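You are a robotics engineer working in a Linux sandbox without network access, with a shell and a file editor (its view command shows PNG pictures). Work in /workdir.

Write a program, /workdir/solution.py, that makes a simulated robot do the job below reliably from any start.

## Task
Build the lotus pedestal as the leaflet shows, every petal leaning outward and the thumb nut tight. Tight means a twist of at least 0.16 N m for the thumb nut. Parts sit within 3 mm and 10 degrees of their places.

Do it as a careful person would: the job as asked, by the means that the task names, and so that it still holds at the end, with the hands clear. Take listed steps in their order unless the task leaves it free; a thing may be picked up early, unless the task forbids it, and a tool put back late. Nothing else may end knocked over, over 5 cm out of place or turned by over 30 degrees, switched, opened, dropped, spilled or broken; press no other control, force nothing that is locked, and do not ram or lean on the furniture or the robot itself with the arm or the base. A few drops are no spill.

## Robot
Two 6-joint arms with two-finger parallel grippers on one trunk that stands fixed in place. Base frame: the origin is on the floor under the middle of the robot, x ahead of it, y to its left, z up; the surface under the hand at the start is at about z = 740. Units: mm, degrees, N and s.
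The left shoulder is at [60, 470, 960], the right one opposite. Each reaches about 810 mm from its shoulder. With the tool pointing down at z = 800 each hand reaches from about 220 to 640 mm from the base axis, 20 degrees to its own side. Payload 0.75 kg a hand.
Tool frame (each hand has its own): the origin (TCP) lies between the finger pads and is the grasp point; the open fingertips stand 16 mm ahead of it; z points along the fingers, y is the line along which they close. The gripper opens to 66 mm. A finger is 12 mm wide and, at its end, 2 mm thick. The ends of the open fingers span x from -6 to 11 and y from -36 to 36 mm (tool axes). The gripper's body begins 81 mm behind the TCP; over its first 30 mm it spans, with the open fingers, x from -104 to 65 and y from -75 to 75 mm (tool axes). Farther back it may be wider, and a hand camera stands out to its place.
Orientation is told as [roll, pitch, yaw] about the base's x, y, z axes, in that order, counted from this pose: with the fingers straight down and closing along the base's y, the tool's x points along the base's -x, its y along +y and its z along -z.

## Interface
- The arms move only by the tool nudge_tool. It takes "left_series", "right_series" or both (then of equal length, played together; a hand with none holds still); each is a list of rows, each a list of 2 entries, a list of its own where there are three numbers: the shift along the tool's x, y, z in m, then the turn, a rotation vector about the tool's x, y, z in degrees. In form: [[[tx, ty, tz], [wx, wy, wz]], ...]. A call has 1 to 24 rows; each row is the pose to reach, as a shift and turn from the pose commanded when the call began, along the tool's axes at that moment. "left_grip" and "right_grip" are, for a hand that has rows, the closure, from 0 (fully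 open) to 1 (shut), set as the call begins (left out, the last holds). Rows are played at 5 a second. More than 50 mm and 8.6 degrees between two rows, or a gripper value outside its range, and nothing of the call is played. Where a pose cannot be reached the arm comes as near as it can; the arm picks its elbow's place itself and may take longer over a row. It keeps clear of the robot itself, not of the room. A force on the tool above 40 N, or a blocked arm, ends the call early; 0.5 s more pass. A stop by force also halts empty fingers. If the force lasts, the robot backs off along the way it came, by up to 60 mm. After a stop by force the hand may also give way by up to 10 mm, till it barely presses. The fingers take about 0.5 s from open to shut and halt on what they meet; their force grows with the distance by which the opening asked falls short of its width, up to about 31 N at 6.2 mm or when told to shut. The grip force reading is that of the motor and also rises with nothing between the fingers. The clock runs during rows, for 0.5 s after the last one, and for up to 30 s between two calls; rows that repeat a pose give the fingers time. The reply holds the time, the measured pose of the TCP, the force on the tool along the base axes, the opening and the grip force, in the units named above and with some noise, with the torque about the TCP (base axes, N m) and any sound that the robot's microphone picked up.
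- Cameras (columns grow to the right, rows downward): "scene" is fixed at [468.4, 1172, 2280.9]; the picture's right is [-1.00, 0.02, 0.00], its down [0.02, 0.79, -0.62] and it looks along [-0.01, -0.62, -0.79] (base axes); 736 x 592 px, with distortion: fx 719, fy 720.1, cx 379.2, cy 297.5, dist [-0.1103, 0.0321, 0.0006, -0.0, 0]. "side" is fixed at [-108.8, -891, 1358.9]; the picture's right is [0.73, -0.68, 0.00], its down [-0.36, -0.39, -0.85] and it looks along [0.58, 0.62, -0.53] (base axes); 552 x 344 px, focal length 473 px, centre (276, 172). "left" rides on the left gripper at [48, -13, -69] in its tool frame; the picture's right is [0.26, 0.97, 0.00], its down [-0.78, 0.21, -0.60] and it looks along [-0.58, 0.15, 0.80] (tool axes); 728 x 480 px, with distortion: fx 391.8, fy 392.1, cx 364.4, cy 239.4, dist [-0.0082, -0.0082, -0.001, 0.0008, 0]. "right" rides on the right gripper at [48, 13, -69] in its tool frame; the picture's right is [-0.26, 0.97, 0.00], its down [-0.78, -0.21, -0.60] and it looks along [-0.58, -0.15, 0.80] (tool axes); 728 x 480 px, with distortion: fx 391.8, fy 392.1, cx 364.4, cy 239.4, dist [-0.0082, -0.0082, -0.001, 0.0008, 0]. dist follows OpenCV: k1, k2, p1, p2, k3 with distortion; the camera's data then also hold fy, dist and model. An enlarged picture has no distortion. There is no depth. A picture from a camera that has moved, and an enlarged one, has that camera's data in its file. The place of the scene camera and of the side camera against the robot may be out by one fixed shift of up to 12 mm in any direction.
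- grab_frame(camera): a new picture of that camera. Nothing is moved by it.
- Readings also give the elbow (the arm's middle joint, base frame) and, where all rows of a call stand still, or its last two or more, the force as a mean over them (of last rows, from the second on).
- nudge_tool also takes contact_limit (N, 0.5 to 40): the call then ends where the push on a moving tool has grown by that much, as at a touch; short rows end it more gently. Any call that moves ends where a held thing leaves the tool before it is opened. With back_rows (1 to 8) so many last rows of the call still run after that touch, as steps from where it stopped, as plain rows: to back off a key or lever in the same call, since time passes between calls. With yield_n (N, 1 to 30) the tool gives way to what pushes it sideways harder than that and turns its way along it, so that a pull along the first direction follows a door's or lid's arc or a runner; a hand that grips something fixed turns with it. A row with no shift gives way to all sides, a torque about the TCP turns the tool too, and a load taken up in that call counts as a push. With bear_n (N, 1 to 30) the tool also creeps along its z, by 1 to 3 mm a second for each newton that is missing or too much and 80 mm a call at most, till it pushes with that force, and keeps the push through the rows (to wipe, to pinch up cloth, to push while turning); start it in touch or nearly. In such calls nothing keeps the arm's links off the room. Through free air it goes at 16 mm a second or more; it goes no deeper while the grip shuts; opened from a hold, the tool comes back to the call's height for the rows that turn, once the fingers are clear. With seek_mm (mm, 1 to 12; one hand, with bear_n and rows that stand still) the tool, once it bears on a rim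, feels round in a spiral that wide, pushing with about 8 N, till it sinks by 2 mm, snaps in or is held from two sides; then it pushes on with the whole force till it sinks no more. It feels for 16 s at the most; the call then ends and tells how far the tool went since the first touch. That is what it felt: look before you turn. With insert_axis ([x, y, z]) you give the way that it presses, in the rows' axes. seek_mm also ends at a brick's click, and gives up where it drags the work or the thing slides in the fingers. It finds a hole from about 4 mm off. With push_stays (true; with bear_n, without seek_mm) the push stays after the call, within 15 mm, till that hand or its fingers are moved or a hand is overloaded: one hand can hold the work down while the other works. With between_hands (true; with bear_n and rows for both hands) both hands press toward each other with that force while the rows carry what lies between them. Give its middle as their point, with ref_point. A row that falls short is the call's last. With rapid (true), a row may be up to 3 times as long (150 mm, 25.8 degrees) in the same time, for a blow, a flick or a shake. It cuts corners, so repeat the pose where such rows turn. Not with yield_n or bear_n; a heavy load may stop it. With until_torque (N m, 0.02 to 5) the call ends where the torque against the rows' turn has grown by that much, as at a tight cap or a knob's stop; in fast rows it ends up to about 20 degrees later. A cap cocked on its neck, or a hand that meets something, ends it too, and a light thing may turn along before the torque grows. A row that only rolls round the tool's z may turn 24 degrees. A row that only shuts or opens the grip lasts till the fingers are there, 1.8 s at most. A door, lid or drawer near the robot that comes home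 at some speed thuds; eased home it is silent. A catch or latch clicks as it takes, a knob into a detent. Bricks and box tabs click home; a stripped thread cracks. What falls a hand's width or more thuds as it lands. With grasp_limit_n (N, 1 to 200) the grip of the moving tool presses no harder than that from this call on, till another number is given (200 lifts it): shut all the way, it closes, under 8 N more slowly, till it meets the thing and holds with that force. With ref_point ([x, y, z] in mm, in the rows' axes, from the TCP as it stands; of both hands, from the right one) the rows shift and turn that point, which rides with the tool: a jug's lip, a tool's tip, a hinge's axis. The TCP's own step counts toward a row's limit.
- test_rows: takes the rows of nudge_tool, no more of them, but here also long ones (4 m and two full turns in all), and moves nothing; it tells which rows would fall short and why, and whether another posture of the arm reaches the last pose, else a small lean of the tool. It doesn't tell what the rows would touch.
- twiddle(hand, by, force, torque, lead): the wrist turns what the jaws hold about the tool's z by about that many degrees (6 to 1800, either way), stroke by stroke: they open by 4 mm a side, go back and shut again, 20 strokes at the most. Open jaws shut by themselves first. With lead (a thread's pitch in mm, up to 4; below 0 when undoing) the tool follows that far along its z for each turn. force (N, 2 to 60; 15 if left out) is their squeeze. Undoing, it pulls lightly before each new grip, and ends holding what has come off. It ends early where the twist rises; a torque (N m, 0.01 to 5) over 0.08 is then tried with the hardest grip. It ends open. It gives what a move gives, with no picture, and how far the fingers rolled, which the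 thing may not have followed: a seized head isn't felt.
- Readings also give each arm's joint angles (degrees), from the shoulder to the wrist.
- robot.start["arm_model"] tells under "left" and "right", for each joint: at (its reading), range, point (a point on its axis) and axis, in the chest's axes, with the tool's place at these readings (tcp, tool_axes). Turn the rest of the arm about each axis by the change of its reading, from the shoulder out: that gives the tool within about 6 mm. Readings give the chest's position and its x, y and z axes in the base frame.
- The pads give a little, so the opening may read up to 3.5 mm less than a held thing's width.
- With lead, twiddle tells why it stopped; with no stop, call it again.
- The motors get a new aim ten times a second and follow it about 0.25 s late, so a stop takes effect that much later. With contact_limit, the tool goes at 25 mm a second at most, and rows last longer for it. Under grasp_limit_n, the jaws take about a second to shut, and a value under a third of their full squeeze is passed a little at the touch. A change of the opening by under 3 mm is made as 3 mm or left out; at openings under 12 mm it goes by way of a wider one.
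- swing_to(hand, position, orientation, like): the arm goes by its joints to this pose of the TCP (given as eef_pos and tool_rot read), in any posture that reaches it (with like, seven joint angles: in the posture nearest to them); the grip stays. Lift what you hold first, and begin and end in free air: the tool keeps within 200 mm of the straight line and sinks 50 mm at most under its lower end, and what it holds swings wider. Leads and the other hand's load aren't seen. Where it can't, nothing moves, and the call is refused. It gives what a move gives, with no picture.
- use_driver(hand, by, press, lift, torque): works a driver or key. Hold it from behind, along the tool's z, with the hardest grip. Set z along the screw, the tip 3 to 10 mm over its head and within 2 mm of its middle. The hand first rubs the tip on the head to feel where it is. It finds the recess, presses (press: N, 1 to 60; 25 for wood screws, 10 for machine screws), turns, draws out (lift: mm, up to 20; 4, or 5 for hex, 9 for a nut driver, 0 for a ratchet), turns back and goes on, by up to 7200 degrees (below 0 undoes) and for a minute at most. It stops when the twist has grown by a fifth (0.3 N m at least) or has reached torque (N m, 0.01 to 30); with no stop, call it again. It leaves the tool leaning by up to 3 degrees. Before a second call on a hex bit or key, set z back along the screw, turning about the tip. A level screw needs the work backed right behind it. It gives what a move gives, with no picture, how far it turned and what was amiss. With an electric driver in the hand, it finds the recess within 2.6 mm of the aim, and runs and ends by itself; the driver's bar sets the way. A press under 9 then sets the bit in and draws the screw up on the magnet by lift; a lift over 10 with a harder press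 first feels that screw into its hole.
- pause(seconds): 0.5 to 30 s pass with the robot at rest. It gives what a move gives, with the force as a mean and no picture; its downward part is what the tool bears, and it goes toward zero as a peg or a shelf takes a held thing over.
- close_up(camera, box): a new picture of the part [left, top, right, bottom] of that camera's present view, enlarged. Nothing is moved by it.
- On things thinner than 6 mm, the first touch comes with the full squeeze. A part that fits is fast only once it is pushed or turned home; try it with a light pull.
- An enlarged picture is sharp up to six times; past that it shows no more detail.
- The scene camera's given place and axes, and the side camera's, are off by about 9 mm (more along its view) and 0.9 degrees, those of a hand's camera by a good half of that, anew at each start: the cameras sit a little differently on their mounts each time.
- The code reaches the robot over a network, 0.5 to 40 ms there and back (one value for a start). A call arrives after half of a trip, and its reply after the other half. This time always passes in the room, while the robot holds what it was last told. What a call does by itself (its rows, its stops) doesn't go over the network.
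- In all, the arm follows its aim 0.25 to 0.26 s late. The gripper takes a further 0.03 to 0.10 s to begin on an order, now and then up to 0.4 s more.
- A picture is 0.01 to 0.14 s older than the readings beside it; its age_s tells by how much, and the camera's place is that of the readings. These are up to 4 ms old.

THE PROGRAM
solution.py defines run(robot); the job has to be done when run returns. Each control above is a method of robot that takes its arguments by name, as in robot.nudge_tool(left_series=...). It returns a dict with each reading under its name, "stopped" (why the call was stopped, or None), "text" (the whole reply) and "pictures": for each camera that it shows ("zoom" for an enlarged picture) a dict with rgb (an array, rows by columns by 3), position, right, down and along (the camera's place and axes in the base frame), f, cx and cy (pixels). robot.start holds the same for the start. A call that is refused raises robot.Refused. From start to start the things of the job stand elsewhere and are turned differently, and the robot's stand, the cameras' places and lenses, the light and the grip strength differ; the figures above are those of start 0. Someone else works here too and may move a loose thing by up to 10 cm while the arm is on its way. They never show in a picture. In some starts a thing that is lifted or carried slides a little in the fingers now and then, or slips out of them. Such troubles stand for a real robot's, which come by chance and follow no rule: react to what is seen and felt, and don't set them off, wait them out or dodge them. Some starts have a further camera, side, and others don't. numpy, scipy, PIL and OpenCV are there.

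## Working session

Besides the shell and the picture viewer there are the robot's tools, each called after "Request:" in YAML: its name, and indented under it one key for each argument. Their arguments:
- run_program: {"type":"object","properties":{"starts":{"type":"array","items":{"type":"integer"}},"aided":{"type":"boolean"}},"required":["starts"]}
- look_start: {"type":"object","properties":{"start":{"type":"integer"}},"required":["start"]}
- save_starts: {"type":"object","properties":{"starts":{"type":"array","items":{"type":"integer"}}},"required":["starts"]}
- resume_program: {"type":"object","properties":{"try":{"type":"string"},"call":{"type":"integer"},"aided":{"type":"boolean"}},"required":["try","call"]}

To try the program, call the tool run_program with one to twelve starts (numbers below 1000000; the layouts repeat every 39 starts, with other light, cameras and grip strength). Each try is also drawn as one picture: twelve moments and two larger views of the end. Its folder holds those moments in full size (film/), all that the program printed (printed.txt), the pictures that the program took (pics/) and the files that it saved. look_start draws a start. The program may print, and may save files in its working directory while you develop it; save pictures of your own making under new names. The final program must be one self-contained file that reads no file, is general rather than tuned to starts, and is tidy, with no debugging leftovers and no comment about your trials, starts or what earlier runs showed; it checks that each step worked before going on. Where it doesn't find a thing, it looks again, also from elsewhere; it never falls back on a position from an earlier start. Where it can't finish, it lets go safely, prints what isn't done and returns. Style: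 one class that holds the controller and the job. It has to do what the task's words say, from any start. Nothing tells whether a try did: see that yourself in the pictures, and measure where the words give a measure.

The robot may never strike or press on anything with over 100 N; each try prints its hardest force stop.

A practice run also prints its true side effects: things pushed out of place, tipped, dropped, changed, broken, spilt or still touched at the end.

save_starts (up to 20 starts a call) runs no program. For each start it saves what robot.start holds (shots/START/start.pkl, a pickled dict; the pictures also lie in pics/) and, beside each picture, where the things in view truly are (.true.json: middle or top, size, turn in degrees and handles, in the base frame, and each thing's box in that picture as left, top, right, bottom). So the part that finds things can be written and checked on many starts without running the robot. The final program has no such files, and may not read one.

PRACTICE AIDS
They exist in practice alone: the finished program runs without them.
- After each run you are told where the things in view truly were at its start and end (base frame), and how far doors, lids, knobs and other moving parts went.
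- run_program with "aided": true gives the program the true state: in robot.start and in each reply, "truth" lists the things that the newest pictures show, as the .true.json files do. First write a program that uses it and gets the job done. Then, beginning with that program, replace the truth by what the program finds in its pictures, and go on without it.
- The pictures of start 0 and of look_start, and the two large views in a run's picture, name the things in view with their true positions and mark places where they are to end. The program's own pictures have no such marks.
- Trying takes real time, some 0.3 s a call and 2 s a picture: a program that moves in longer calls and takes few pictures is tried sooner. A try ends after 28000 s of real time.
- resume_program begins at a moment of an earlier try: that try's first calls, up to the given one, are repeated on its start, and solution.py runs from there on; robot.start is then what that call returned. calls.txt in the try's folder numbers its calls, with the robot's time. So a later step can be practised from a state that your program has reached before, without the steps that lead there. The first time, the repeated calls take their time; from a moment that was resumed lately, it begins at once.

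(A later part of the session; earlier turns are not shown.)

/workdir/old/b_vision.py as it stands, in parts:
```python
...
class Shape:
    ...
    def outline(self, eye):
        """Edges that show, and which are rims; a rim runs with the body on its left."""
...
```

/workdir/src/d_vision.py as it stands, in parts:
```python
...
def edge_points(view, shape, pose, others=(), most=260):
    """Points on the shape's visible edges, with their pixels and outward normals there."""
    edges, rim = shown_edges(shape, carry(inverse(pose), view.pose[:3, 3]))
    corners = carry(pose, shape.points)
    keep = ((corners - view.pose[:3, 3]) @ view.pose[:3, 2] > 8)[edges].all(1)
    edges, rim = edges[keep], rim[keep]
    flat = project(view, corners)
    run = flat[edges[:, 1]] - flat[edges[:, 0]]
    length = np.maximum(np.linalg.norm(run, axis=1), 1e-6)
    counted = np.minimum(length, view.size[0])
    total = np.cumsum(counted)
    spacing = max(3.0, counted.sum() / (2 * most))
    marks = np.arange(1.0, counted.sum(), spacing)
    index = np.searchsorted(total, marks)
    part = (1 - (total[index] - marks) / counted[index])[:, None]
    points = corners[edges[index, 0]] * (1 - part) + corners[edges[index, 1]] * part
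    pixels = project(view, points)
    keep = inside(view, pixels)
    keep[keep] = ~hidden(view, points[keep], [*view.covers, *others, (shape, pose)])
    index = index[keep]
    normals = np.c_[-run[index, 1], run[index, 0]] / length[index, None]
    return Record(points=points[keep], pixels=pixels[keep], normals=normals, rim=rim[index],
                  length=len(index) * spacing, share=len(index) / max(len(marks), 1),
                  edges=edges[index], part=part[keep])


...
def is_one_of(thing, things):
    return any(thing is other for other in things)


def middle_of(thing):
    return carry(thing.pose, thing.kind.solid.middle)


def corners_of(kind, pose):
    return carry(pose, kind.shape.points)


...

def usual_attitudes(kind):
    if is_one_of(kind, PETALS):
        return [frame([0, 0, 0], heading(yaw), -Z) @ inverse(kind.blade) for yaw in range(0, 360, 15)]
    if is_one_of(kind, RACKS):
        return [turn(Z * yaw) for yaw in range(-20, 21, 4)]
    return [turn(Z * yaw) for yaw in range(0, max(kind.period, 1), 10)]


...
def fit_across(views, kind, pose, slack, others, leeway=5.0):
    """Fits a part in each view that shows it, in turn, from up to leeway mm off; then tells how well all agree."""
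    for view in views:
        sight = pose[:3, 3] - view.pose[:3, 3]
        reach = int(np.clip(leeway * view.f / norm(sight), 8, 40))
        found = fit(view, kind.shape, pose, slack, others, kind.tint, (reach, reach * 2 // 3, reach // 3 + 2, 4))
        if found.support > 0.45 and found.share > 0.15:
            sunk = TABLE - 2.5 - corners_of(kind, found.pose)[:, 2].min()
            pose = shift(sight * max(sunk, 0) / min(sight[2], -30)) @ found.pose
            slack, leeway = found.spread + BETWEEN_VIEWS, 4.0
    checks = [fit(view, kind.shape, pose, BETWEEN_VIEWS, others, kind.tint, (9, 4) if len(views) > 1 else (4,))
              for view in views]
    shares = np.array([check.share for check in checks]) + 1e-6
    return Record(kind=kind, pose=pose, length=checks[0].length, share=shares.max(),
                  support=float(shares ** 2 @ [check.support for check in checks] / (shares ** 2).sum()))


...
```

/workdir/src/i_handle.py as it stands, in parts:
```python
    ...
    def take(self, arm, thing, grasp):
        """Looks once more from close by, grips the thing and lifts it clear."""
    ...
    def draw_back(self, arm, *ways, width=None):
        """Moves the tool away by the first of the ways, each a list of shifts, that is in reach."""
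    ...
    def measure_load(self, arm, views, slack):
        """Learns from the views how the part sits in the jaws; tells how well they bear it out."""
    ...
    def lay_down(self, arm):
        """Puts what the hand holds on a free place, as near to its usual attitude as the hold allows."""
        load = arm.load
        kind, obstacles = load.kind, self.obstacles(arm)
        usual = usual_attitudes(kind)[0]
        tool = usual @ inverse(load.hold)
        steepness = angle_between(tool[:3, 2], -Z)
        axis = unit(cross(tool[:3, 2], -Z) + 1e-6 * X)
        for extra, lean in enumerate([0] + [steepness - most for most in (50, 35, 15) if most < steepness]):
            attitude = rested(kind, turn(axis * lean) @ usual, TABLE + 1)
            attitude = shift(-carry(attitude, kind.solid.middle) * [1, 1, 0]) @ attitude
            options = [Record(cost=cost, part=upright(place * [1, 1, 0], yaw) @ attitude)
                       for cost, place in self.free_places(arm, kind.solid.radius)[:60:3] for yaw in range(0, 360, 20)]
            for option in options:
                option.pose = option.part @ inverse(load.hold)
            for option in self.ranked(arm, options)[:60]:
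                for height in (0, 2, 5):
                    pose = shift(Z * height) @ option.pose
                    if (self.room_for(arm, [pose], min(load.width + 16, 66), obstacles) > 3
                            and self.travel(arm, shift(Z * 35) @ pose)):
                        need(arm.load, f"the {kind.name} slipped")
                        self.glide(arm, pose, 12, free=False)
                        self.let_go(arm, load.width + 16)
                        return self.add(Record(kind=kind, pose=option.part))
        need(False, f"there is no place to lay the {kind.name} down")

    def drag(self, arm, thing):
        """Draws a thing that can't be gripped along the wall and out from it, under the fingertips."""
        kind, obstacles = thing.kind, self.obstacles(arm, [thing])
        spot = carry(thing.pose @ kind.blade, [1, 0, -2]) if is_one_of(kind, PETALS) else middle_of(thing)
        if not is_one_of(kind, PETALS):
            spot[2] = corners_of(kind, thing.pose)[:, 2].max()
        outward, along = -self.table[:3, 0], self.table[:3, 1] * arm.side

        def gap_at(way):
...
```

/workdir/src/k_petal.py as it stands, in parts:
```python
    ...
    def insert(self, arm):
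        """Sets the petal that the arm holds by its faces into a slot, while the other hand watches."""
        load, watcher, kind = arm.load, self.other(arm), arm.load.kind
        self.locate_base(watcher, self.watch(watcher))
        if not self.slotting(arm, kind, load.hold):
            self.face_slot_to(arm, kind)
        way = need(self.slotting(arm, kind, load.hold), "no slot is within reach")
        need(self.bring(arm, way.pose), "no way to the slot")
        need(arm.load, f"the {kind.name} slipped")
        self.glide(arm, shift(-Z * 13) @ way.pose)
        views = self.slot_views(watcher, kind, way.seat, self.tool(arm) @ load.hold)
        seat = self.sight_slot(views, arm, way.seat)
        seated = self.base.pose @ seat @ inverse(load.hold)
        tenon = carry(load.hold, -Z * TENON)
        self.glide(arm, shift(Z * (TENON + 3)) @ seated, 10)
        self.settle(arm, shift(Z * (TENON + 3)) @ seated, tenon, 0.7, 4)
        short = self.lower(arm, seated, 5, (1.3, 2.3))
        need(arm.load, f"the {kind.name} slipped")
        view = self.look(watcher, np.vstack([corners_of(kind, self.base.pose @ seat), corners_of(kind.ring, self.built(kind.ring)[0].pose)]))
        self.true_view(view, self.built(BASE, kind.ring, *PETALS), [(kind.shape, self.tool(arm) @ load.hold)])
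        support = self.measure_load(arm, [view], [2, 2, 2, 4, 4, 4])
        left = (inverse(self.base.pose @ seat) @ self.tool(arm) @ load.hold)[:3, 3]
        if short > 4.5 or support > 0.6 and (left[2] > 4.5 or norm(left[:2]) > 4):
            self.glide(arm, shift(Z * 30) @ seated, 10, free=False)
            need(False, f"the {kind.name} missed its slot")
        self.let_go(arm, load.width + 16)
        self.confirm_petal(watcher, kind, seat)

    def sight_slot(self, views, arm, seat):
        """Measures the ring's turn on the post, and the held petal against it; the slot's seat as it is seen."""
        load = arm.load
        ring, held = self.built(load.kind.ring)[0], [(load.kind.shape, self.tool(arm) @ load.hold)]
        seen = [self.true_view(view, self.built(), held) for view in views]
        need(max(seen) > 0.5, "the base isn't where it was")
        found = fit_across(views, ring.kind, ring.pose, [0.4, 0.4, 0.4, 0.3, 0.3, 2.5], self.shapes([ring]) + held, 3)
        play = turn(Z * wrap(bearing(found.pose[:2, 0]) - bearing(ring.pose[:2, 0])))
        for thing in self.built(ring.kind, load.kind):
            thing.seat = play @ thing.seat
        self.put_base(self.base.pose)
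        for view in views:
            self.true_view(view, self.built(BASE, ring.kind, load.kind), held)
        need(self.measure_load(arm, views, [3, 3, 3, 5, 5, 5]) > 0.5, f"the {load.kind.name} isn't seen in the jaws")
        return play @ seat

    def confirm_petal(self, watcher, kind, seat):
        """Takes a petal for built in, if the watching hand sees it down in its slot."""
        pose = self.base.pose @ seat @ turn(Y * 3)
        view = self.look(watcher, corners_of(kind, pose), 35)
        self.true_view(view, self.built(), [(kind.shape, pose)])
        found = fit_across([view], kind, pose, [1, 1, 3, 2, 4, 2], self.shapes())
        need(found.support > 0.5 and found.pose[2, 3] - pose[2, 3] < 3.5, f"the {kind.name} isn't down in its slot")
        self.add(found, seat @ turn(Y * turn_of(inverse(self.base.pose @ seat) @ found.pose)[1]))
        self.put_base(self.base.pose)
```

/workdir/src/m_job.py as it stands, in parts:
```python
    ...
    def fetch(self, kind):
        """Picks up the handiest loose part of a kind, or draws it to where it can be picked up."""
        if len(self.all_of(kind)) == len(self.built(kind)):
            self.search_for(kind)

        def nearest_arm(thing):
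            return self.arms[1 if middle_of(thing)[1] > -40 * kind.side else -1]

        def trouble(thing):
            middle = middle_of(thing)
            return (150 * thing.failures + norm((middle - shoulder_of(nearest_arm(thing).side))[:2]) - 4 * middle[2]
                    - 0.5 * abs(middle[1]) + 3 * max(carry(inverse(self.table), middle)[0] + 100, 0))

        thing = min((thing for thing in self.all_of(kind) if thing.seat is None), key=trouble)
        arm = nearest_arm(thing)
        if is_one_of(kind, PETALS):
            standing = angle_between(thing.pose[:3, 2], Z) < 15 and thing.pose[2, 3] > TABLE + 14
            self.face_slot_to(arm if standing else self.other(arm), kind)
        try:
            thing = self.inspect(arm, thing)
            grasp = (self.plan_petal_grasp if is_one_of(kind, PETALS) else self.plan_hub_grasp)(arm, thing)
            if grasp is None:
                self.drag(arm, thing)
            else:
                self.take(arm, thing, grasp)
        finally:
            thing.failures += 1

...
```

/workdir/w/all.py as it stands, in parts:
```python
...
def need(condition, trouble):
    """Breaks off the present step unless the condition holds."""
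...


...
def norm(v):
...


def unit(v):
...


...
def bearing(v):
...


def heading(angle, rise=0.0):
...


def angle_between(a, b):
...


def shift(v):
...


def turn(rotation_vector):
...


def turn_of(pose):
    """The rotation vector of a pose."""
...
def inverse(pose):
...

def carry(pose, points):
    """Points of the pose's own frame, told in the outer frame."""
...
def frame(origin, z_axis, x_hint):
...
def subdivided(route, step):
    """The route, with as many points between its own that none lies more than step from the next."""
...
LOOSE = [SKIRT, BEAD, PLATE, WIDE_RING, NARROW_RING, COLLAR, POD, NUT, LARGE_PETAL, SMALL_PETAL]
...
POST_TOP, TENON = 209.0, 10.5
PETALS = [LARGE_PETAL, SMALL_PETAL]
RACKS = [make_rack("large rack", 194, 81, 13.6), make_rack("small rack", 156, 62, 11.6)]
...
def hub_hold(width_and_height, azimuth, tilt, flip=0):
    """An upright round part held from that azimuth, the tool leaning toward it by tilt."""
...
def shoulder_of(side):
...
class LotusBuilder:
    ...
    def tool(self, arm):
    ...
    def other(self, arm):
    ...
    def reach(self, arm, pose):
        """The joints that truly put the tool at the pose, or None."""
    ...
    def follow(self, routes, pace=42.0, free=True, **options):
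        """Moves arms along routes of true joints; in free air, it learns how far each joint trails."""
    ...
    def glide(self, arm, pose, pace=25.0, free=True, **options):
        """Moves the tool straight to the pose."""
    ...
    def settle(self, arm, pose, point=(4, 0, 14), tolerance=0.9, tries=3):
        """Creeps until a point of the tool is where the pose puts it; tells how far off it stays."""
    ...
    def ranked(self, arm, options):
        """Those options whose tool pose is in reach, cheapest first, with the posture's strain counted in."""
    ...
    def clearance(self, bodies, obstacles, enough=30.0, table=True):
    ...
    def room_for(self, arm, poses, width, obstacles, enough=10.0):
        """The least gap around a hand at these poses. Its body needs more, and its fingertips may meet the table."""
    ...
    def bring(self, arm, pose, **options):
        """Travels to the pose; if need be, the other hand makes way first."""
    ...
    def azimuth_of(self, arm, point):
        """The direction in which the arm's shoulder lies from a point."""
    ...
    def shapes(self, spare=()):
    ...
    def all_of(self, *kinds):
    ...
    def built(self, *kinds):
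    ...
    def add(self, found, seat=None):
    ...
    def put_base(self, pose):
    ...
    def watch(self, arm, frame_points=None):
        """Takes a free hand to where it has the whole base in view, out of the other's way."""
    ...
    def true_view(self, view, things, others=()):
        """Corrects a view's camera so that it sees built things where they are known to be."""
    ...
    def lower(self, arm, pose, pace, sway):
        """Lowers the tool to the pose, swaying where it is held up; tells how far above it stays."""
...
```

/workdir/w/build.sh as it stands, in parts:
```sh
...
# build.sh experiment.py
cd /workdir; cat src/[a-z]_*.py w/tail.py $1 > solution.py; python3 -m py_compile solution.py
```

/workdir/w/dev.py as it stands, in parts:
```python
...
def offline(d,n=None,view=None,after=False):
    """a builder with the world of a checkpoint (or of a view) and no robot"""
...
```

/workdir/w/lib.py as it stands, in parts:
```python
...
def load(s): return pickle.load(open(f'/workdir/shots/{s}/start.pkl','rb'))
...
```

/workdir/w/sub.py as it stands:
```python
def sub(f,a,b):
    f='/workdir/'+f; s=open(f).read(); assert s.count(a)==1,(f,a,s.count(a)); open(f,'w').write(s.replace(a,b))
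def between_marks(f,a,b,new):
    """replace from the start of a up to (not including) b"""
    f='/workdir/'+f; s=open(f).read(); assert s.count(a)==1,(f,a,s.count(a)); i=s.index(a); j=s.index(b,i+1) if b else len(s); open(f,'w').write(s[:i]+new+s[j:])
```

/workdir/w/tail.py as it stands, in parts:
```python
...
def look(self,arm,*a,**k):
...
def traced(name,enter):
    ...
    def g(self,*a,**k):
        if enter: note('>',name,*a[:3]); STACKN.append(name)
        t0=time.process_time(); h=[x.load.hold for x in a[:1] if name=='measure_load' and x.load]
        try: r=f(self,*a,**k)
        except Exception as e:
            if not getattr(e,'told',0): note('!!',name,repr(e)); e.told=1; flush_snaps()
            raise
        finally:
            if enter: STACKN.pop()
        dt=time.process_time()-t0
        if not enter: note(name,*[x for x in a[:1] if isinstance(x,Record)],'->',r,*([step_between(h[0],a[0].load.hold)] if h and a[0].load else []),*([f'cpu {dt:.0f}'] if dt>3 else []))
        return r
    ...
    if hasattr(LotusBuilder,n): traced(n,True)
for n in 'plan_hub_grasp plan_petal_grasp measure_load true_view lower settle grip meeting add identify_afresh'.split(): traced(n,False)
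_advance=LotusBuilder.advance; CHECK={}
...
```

View /workdir/w/a.png

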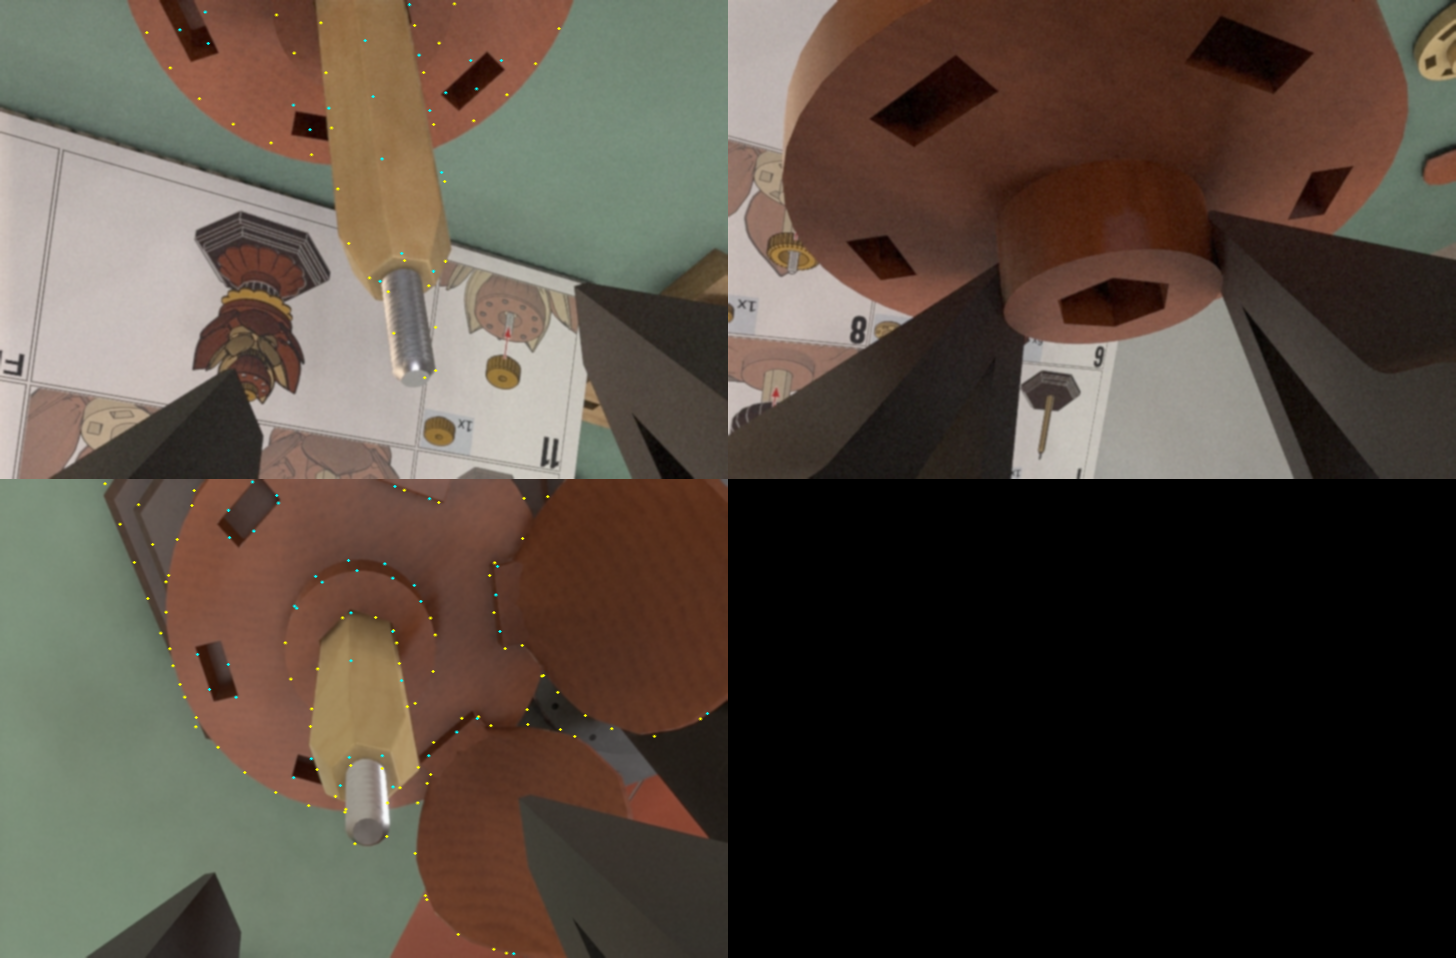

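```bash
cd /workdir && cat > /tmp/e4.py <<'EOF'
exec(open('/workdir/w/sub.py').read())
between_marks('src/d_vision.py','    counted = np.minimum(length','    index = np.searchsorted','''    counted = np.minimum(length, view.size[0])
    whole = counted.sum() + 1e-6
    counted *= ((flat[edges].max(1) > 0) & (flat[edges].min(1) < view.size)).all(1)
    total = np.cumsum(counted)
    spacing = max(3.0, counted.sum() / (2 * most))
    marks = np.arange(1.0, counted.sum(), spacing)
''')
sub('src/d_vision.py','share=len(index) / max(len(marks), 1),','share=len(index) * spacing / whole,')
sub('src/d_vision.py','if found.support > 0.45 and found.share > 0.15:','if found.support > 0.45 and (found.share > 0.15 or found.length > 1000):')
between_marks('src/i_handle.py','    def drag(self',None,'''    def strokes(self, arm, thing):
        """Straight strokes over the table that bring a thing nearer to an open place, the best first."""
        fixed = self.obstacles(spare=[other for other in self.all_of(*LOOSE) if other.seat is None])
        everything = self.obstacles(spare=[thing])
        outward, along = -self.table[:3, 0], self.table[:3, 1] * arm.side

        def gap_at(way, obstacles):
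            return self.clearance([(thing.kind.solid, shift(way) @ thing.pose)], obstacles, 30, table=False)

        def awkwardness(first, second):
            end = middle_of(thing) + first + second
            depth = -carry(inverse(self.table), end)[0]
            span = norm((end - shoulder_of(arm.side))[:2])
            return (max(span - 600, 0) / 30 + max(105 - depth, 0) / 18 + max(depth + 70 - self.table_size[0], 0) / 10
                    + max(abs(carry(inverse(self.table), end)[1]) + 80 - self.table_size[1] / 2, 0) / 10
                    + (30 - gap_at(first + second, everything)) / 10 + norm(first) / 150 + norm(second) / 150)

        ways = [(along * a + outward * drift, outward * b) for a in range(-200, 341, 20) for b in range(0, 141, 20)
                for drift in (0, 10, -10, 22, -22)[:5 if a else 1] if abs(a) + b > 30]
        least = min(gap_at(np.zeros(3), fixed), 0) - 4
        for first, second in sorted(ways, key=lambda way: awkwardness(*way))[:300]:
            path = subdivided(np.array([0 * first, first, first + second]), 15)
            if all(gap_at(way, fixed) >= least for way in path):
                yield first if norm(first) > 45 else first + second

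    def drag(self, arm, thing):
        """Draws a thing that is hard to grip toward an open place, under the shut fingertips; False if it can't."""
        obstacles = self.obstacles(arm, [thing])
        for _, stroke in zip(range(12), self.strokes(arm, thing)):
            spot = pressing_point(thing, unit(stroke))
            toward = self.azimuth_of(arm, spot)
            options = [Record(cost=(tilt / 40) ** 2 + abs(aside) / 60 + bool(flip % 180),
                              pose=shift(spot) @ inverse(hub_hold((0, 0), toward + aside, tilt, flip)))
                       for tilt in (0, 15, 25, 33, 40, 45, 50) for aside in (0, 20, -20, 40, -40)
                       for flip in (0, 180, 150, 210)]
            ahead = [body for body in obstacles if not any(body[0] is kind.solid for kind in LOOSE)]
            for option in self.ranked(arm, options):
                poses = [shift(way) @ option.pose for way in subdivided(np.array([0 * stroke, stroke]), 15)]
                pressed = [self.reach(arm, shift(-Z * 7) @ pose) for pose in poses]
                start = shift(Z * 12) @ option.pose @ shift(-Z * 25)
                if (all(joints is not None for joints in pressed) and self.room_for(arm, poses, 0, ahead) > 0.5
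                        and self.room_for(arm, [option.pose, start], 0, obstacles) > 0.5
                        and self.bring(arm, start, width=0)):
                    self.glide(arm, shift(Z * 8) @ option.pose)
                    self.settle(arm, shift(Z * 8) @ option.pose, tolerance=1.8, tries=2)
                    self.follow({arm.side: pressed[:1]}, 8, False)
                    self.follow({arm.side: pressed}, 12, False)
                    self.draw_back(arm, [Z * 20, Z * 55], [Z * 20 - option.pose[:3, 2] * 30])
                    thing.pose = shift(stroke) @ thing.pose
                    return True
        return False
''')
sub('src/d_vision.py','def usual_attitudes(kind):','''def pressing_point(thing, way):
    """Where a fingertip gets a purchase to draw a thing that way: in its bore, or on a petal's trailing side."""
    if not is_one_of(thing.kind, PETALS):
        return np.r_[middle_of(thing)[:2], corners_of(thing.kind, thing.pose)[:, 2].max()]
    blade = thing.pose @ thing.kind.blade
    if way @ blade[:3, 2] > 0.7:
        return carry(thing.pose, [-2.9, 0, -4])
    return blade[:3, 3] - way * 0.5 * max(thing.kind.outline[1]) + Z * 0.5


def usual_attitudes(kind):''')
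between_marks('src/m_job.py','            if grasp is None:','        finally:','''            awkward = grasp is None or grasp.cost > 4 + 1.5 * thing.failures and is_one_of(kind, PETALS)
            if not (awkward and self.drag(arm, thing)):
                self.take(arm, thing, need(grasp, f"the {kind.name} can be neither gripped nor drawn out"))
''')
between_marks('src/k_petal.py','        seated = self.base.pose @ seat @ inverse(load.hold)','        need(arm.load, f"the {kind.name} slipped")\n        view = self.look(watcher, np.vstack','''        seated = self.base.pose @ seat @ inverse(load.hold)
        offset = self.peck(arm, seated)
        short = TENON if offset is None else self.lower(arm, shift(offset) @ seated, 5, (1.5, 2.5))
''')
sub('src/k_petal.py','    def sight_slot(self','''    def peck(self, arm, seated):
        """Dips the tenon at its aim and round about it until it enters; the offset at which it did, or None."""
        hold = arm.load.hold
        tenon, slot = carry(hold, -Z * TENON), seated @ hold
        for across, along in ((0, 0), (0, 0), (1.3, 0), (-1.3, 0), (0, 1.6), (0, -1.6), (2.2, 0), (-2.2, 0)):
            offset = slot[:3, :2] @ [across, along]
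            above = shift(offset + Z * (TENON + 3)) @ seated
            self.glide(arm, above, 8, free=False)
            self.settle(arm, above, tenon, 0.9, 2)
            self.glide(arm, shift(-Z * 9.5) @ above, 4, free=False)
            need(arm.load, "a petal slipped")
            if carry(self.tool(arm), tenon)[2] - slot[2, 3] < -3.8:
                return offset
        return None

    def sight_slot(self''')
between_marks('src/k_petal.py','    def confirm_petal(self',None,'''    def petal_in(self, views, kind, seat, others=()):
        """How a petal down in this slot fits the views, whatever its colour there."""
        plain = Record(shape=kind.shape, tint=None)
        found = fit_across(views, plain, self.base.pose @ seat @ turn(Y * 3), [1, 1, 2, 2, 4, 2], [*self.shapes(), *others], 3)
        found.kind, found.rise = kind, found.pose[2, 3] - (self.base.pose @ seat)[2, 3]
        return found

    def count_in(self, found, seat):
        self.add(found, seat @ turn(Y * turn_of(inverse(self.base.pose @ seat) @ found.pose)[1]))
        self.put_base(self.base.pose)

    def confirm_petal(self, watcher, kind, seat):
        """Takes a petal for built in, if the watching hand sees it down in its slot."""
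        pose = self.base.pose @ seat
        views = [self.look(watcher, corners_of(kind, pose), 35)]
        self.true_view(views[0], self.built(), [(kind.shape, pose)])
        found = self.petal_in(views, kind, seat)
        if found.support < 0.55 or found.rise > 2.5:
            views.append(self.watch(watcher))
            self.true_view(views[1], self.built(), [(kind.shape, pose)])
            found = self.petal_in(views, kind, seat)
        need(found.support > 0.45 and found.rise < 3.5, f"the {kind.name} isn't down in its slot")
        self.count_in(found, seat)
''')
sub('src/k_petal.py','''        need(self.measure_load(arm, views, [3, 3, 3, 5, 5, 5]) > 0.5, f"the {load.kind.name} isn't seen in the jaws")
        return play @ seat''','''        present = self.petal_in(views, load.kind, play @ seat, held)
        if present.support > 0.6 and present.share > 0.25:
            self.count_in(present, play @ seat)
            self.draw_back(arm, [Z * 30])
            need(False, "the slot is taken")
        need(self.measure_load(arm, views, [3, 3, 3, 5, 5, 5]) > 0.5, f"the {load.kind.name} isn't seen in the jaws")
        return play @ seat''')
sub('w/tail.py',"lower settle grip","lower peck settle grip")
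EOF
python3 /tmp/e4.py; cat > w/t.py <<'EOF'
exec(open('/workdir/w/dev.py').read())
for d in ('018_start0','018_start1','018_start4','018_start5','016_start2','016_start3'):
    D=pickle.load(open('/workdir/runs/'+d+'/views.pkl','rb')); b=offline(d,min(D['checks']))
    for a in b.arms.values(): a.read=b.reach(a,frame([400, 400 * a.side, 1020], -Z, heading(180 - 12 * a.side)))-a.offsets
    print(d,'wall',b.table[0,3].round(),[ (r.kind.name[:1],(inverse(b.table)@r.pose)[:2,3].round()) for r in b.all_of(*RACKS)])
    for t in list(b.all_of(*LOOSE)):
        loc=carry(inverse(b.table),middle_of(t))
        if loc[0]>-100:
            arm=b.arms[1 if middle_of(t)[1]>0 else -1]; t0=time.time()
            g=(b.plan_petal_grasp if is_one_of(t.kind,PETALS) else b.plan_hub_grasp)(arm,t); t1=time.time()
            got=[]
            b.bring=lambda arm,pose,**k:(got.append(pose),True)[1]; b.glide=b.settle=b.follow=b.draw_back=lambda *a,**k:True
            p0=t.pose.copy(); r=b.drag(arm,t); st=(t.pose-p0)[:2,3]; t.pose=p0
            print('  ',t.kind.name,loc.round(),round(bearing(t.pose[:2,0])),g and (g.style,round(g.cost,1),round(g.room,1)),f'{t1-t0:.1f}s','drag',r,st.round(),got and round(angle_between(got[0][:3,2],-Z)),f'{time.time()-t1:.1f}s')
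EOF
python3 w/t.py
```

```text
018_start0 wall 747.0 [('s', array([-104., -350.])), ('l', array([-130.,  345.]))]
   large petal [-25. 420.   4.] -79 ((-57, -40, 180), np.float64(5.9), 1.7) 0.1s drag True [-22. 100.] 40 0.3s
   large petal [-17. 333.  31.] 20 ((30, 0, 0), np.float64(2.1), 7.5) 0.2s drag True [-10. 180.] 45 0.3s
   large petal [-29. 232.   6.] -79 None 0.1s drag False [0. 0.] [] 0.5s
018_start1 wall 743.0 [('s', array([-133., -312.])), ('l', array([-129.,  345.]))]
   large petal [-23. 380.   4.] -84 ((-57, -40, 180), np.float64(6.1), 0.7) 0.1s drag True [-21. 220.] 40 0.3s
   large petal [-38. 299.   5.] 80 None 0.1s drag True [  1. 300.] 33 0.3s
   small petal [ -44. -253.    5.] -3 None 0.1s drag True [   9. -300.] 40 0.4s
018_start4 wall 740.0 [('s', array([-131., -345.])), ('l', array([-129.,  347.]))]
   small petal [ -44. -316.    5.] -106 None 0.1s drag True [ -20. -260.] 33 0.3s
   large petal [-32. 406.   5.] -99 None 0.1s drag True [-12. 200.] 33 0.3s
   large petal [-31. 279.   6.] 44 None 0.1s drag True [ -3. 320.] 40 0.3s
   small petal [ -99. -252.   16.] -81 ((15, 40, 0), np.float64(4.6), 3.3) 0.2s drag True [-120.   -1.] 25 0.4s
018_start5 wall 797.0 [('s', array([-113., -316.])), ('l', array([-162.,  343.]))]
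   small petal [ -24. -460.    5.] 74 ((57, -40, 0), np.float64(7.3), 0.9) 0.1s drag True [ -25. -139.] 40 0.3s
   large petal [-64. 429.   5.] -85 None 0.1s drag True [-20. 100.] 33 0.3s
   large petal [-16. 311.  32.] 17 None 0.1s drag True [-18. 200.] 50 0.3s
   small petal [ -83. -252.   34.] -177 ((-12, 0), 0.9, 8.6) 0.0s drag True [-140.    3.] 40 0.4s
   ribbed bead [ -40. -253.   18.] -11 None 0.1s drag False [0. 0.] [] 0.5s
016_start2 wall 682.0 [('s', array([-140., -350.])), ('l', array([-131.,  347.]))]
   large petal [-33. 314.   5.] -102 None 0.1s drag True [ -3. 280.] 40 0.3s
   large petal [-31. 398.   6.] -146 ((15, 28, 0), np.float64(4.8), 2.2) 0.2s drag True [ -5. 200.] 33 0.3s
016_start3 wall 688.0 [('s', array([-130., -343.])), ('l', array([-131.,  348.]))]
   small petal [ -29. -376.    3.] -84 ((-57, -28, 180), np.float64(7.4), 2.4) 0.1s drag True [ -23. -120.] 25 0.3s
   small petal [ -79. -498.    6.] 140 ((0, 0, 0), np.float64(0.7), 10.0) 0.2s drag True [-40.   0.] 25 0.3s
   large petal [-32. 443.   7.] -58 ((-45, -28, 180), np.float64(3.6), 2.1) 0.2s drag True [-21.  80.] 25 0.3s
   large petal [-32. 331.   4.] -136 ((45, 28, 0), np.float64(5.5), 6.1) 0.1s drag True [-20. 220.] 33 0.3s
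```

```bash
cd /workdir && wc -l src/*.py && cat src/l_nut.py src/m_job.py && cat w/x3.py w/x4.py w/build.sh
```

```text
   129 src/a_geom.py
   139 src/b_mesh.py
   213 src/c_parts.py
   316 src/d_vision.py
    64 src/e_arm.py
   353 src/f_control.py
    86 src/g_calib.py
   155 src/h_find.py
   193 src/i_handle.py
   221 src/j_stack.py
   211 src/k_petal.py
    19 src/l_nut.py
    61 src/m_job.py
  2160 total

    # ------------------------------------------------------------ the thumb nut

    def screw_on(self, arm):
        """Sets the held nut on the stud and turns it down until it is tight."""
        load, watcher = arm.load, self.other(arm)
        if angle_between(load.hold[:3, 2], -Z) > 6 or norm(load.hold[:2, 3]) > 3:
            return self.lay_down(arm)
        self.locate_base(watcher, self.watch(watcher))
        seats = [upright(Z * LEVELS[NUT.name], yaw) for yaw in range(0, 360, 15)]
        options = [Record(cost=0.0, seat=seat, pose=self.base.pose @ shift(Z * 30) @ seat @ inverse(load.hold))
                   for seat in seats]
        way = need(self.ranked(arm, options), "the stud is out of reach")[0]
        self.aim_over_post(arm, way)
        on_stud = self.base.pose @ shift(Z * (POST_TOP - way.seat[2, 3])) @ way.seat @ inverse(load.hold)
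        self.glide(arm, shift(Z * 4) @ on_stud)
        self.settle(arm, shift(Z * 4) @ on_stud, load.hold[:3, 3], 0.7, 4)
        self.glide(arm, shift(-Z * 6) @ on_stud, 4, free=False)
        self.turn_nut(arm, watcher)
    # ------------------------------------------------------------ the job

    def fetch(self, kind):
        """Picks up the handiest loose part of a kind, or draws it to where it can be picked up."""
        if len(self.all_of(kind)) == len(self.built(kind)):
            self.search_for(kind)

        def nearest_arm(thing):
            return self.arms[1 if middle_of(thing)[1] > -40 * kind.side else -1]

        def trouble(thing):
            middle = middle_of(thing)
            return (150 * thing.failures + norm((middle - shoulder_of(nearest_arm(thing).side))[:2]) - 4 * middle[2]
                    - 0.5 * abs(middle[1]) + 3 * max(carry(inverse(self.table), middle)[0] + 100, 0))

        thing = min((thing for thing in self.all_of(kind) if thing.seat is None), key=trouble)
        arm = nearest_arm(thing)
        if is_one_of(kind, PETALS):
            standing = angle_between(thing.pose[:3, 2], Z) < 15 and thing.pose[2, 3] > TABLE + 14
            self.face_slot_to(arm if standing else self.other(arm), kind)
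        try:
            thing = self.inspect(arm, thing)
            grasp = (self.plan_petal_grasp if is_one_of(kind, PETALS) else self.plan_hub_grasp)(arm, thing)
            awkward = grasp is None or grasp.cost > 4 + 1.5 * thing.failures and is_one_of(kind, PETALS)
            if not (awkward and self.drag(arm, thing)):
                self.take(arm, thing, need(grasp, f"the {kind.name} can be neither gripped nor drawn out"))
        finally:
            thing.failures += 1

    def advance(self, kind):
        """Does the next thing that brings a part of this kind toward its seat."""
        arm = next((arm for arm in self.arms.values() if arm.load), None)
        if arm is None:
            self.fetch(kind)
        elif kind is NUT:
            self.screw_on(arm)
        elif not is_one_of(kind, PETALS):
            self.put_on_post(arm)
        elif arm.load.by_faces:
            self.insert(arm)
        else:
            self.hand_over(arm)

    def fit_all(self, kind):
        """Builds in all parts of a kind, starting anew wherever a step goes wrong."""
        trouble, tries = "it took too many tries", 0
        while len(self.built(kind)) < kind.count:
            done, tries = len(self.built(kind)), tries + 1
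            need(tries <= PATIENCE, trouble)
            try:
                self.advance(kind)
            except (RuntimeError, self.robot.Refused) as error:
                trouble = str(error)
            tries *= len(self.built(kind)) == done

    def look_around(self):
        self.calibrate()
        views = self.survey(self.arms[-1]) + self.survey(self.arms[1])
        self.map_room(views)
        self.discover(views)

PATIENCE=8
START=int(os.getcwd().split('start')[-1])
def turn_nut(self,arm,watcher):
    CHECK[SPY.n]=world(self); dump(self); raise KeyboardInterrupt
LotusBuilder.turn_nut=turn_nut
def experiment(b):
    b.look_around()
    for kind in (SKIRT,BEAD,PLATE,WIDE_RING): b.fit_all(kind)
    b.arrange_base()
    try:
        for kind in (LARGE_PETAL,NARROW_RING,COLLAR,SMALL_PETAL,POD,NUT):
            if START<4 or not is_one_of(kind,PETALS): b.fit_all(kind)
    except KeyboardInterrupt: pass
    CHECK[SPY.n]=world(b)
def experiment(b):
    restore(b,pickle.load(open('/workdir/runs/013_start0/views.pkl','rb'))['checks'][210])
    R,L=b.arms[-1],b.arms[1]; kind=R.load.kind
    b.park(L)
    done=0
    for name,d in (('side',Y),('side2',-Y),('back',heading(0,-30)),('under',-Z),('b45',heading(50,-20)),('f45',heading(130,-10)),('u45',heading(90,-45)),('b-45',heading(-50,10)),('front',heading(180,0))):
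        best=None
        for az,rise,roll,rl in np.ndindex(5,4,12,12):
            sight=heading(100+15*az,-5+20*rise); place=np.array([360,90,1030.])
            P=frame(place,sight,Z)@turn(Z*30*roll)@inverse(frame([0,0,0],d,[.3,.5,.8]))
            tp=P@inverse(R.load.hold); j=b.reach(R,tp)
            if j is None: continue
            lp=b.looking_pose(L,carry(P,[8,0,14]),100+15*az,-5+20*rise,175,30*rl-180,130); k=b.reach(L,lp)
            if k is None: continue
            c=b.strain(R,j)+b.strain(L,k)
            if (best is None or c<best[0]) and b.clearance(b.arm_bodies(L,k),b.arm_bodies(R,j)+b.obstacles())>15 and b.clearance(b.arm_bodies(R,j),b.obstacles())>15: best=c,tp,lp
        if best and b.bring(R,best[1]) and b.travel(L,best[2]):
            b.grip(L,66); STACKN.append(name); b.look(L,corners_of(kind,b.tool(R)@R.load.hold),6); STACKN.pop(); done+=1
    print(done)
#!/bin/bash
# build.sh experiment.py
cd /workdir; cat src/[a-z]_*.py w/tail.py $1 > solution.py; python3 -m py_compile solution.py
```

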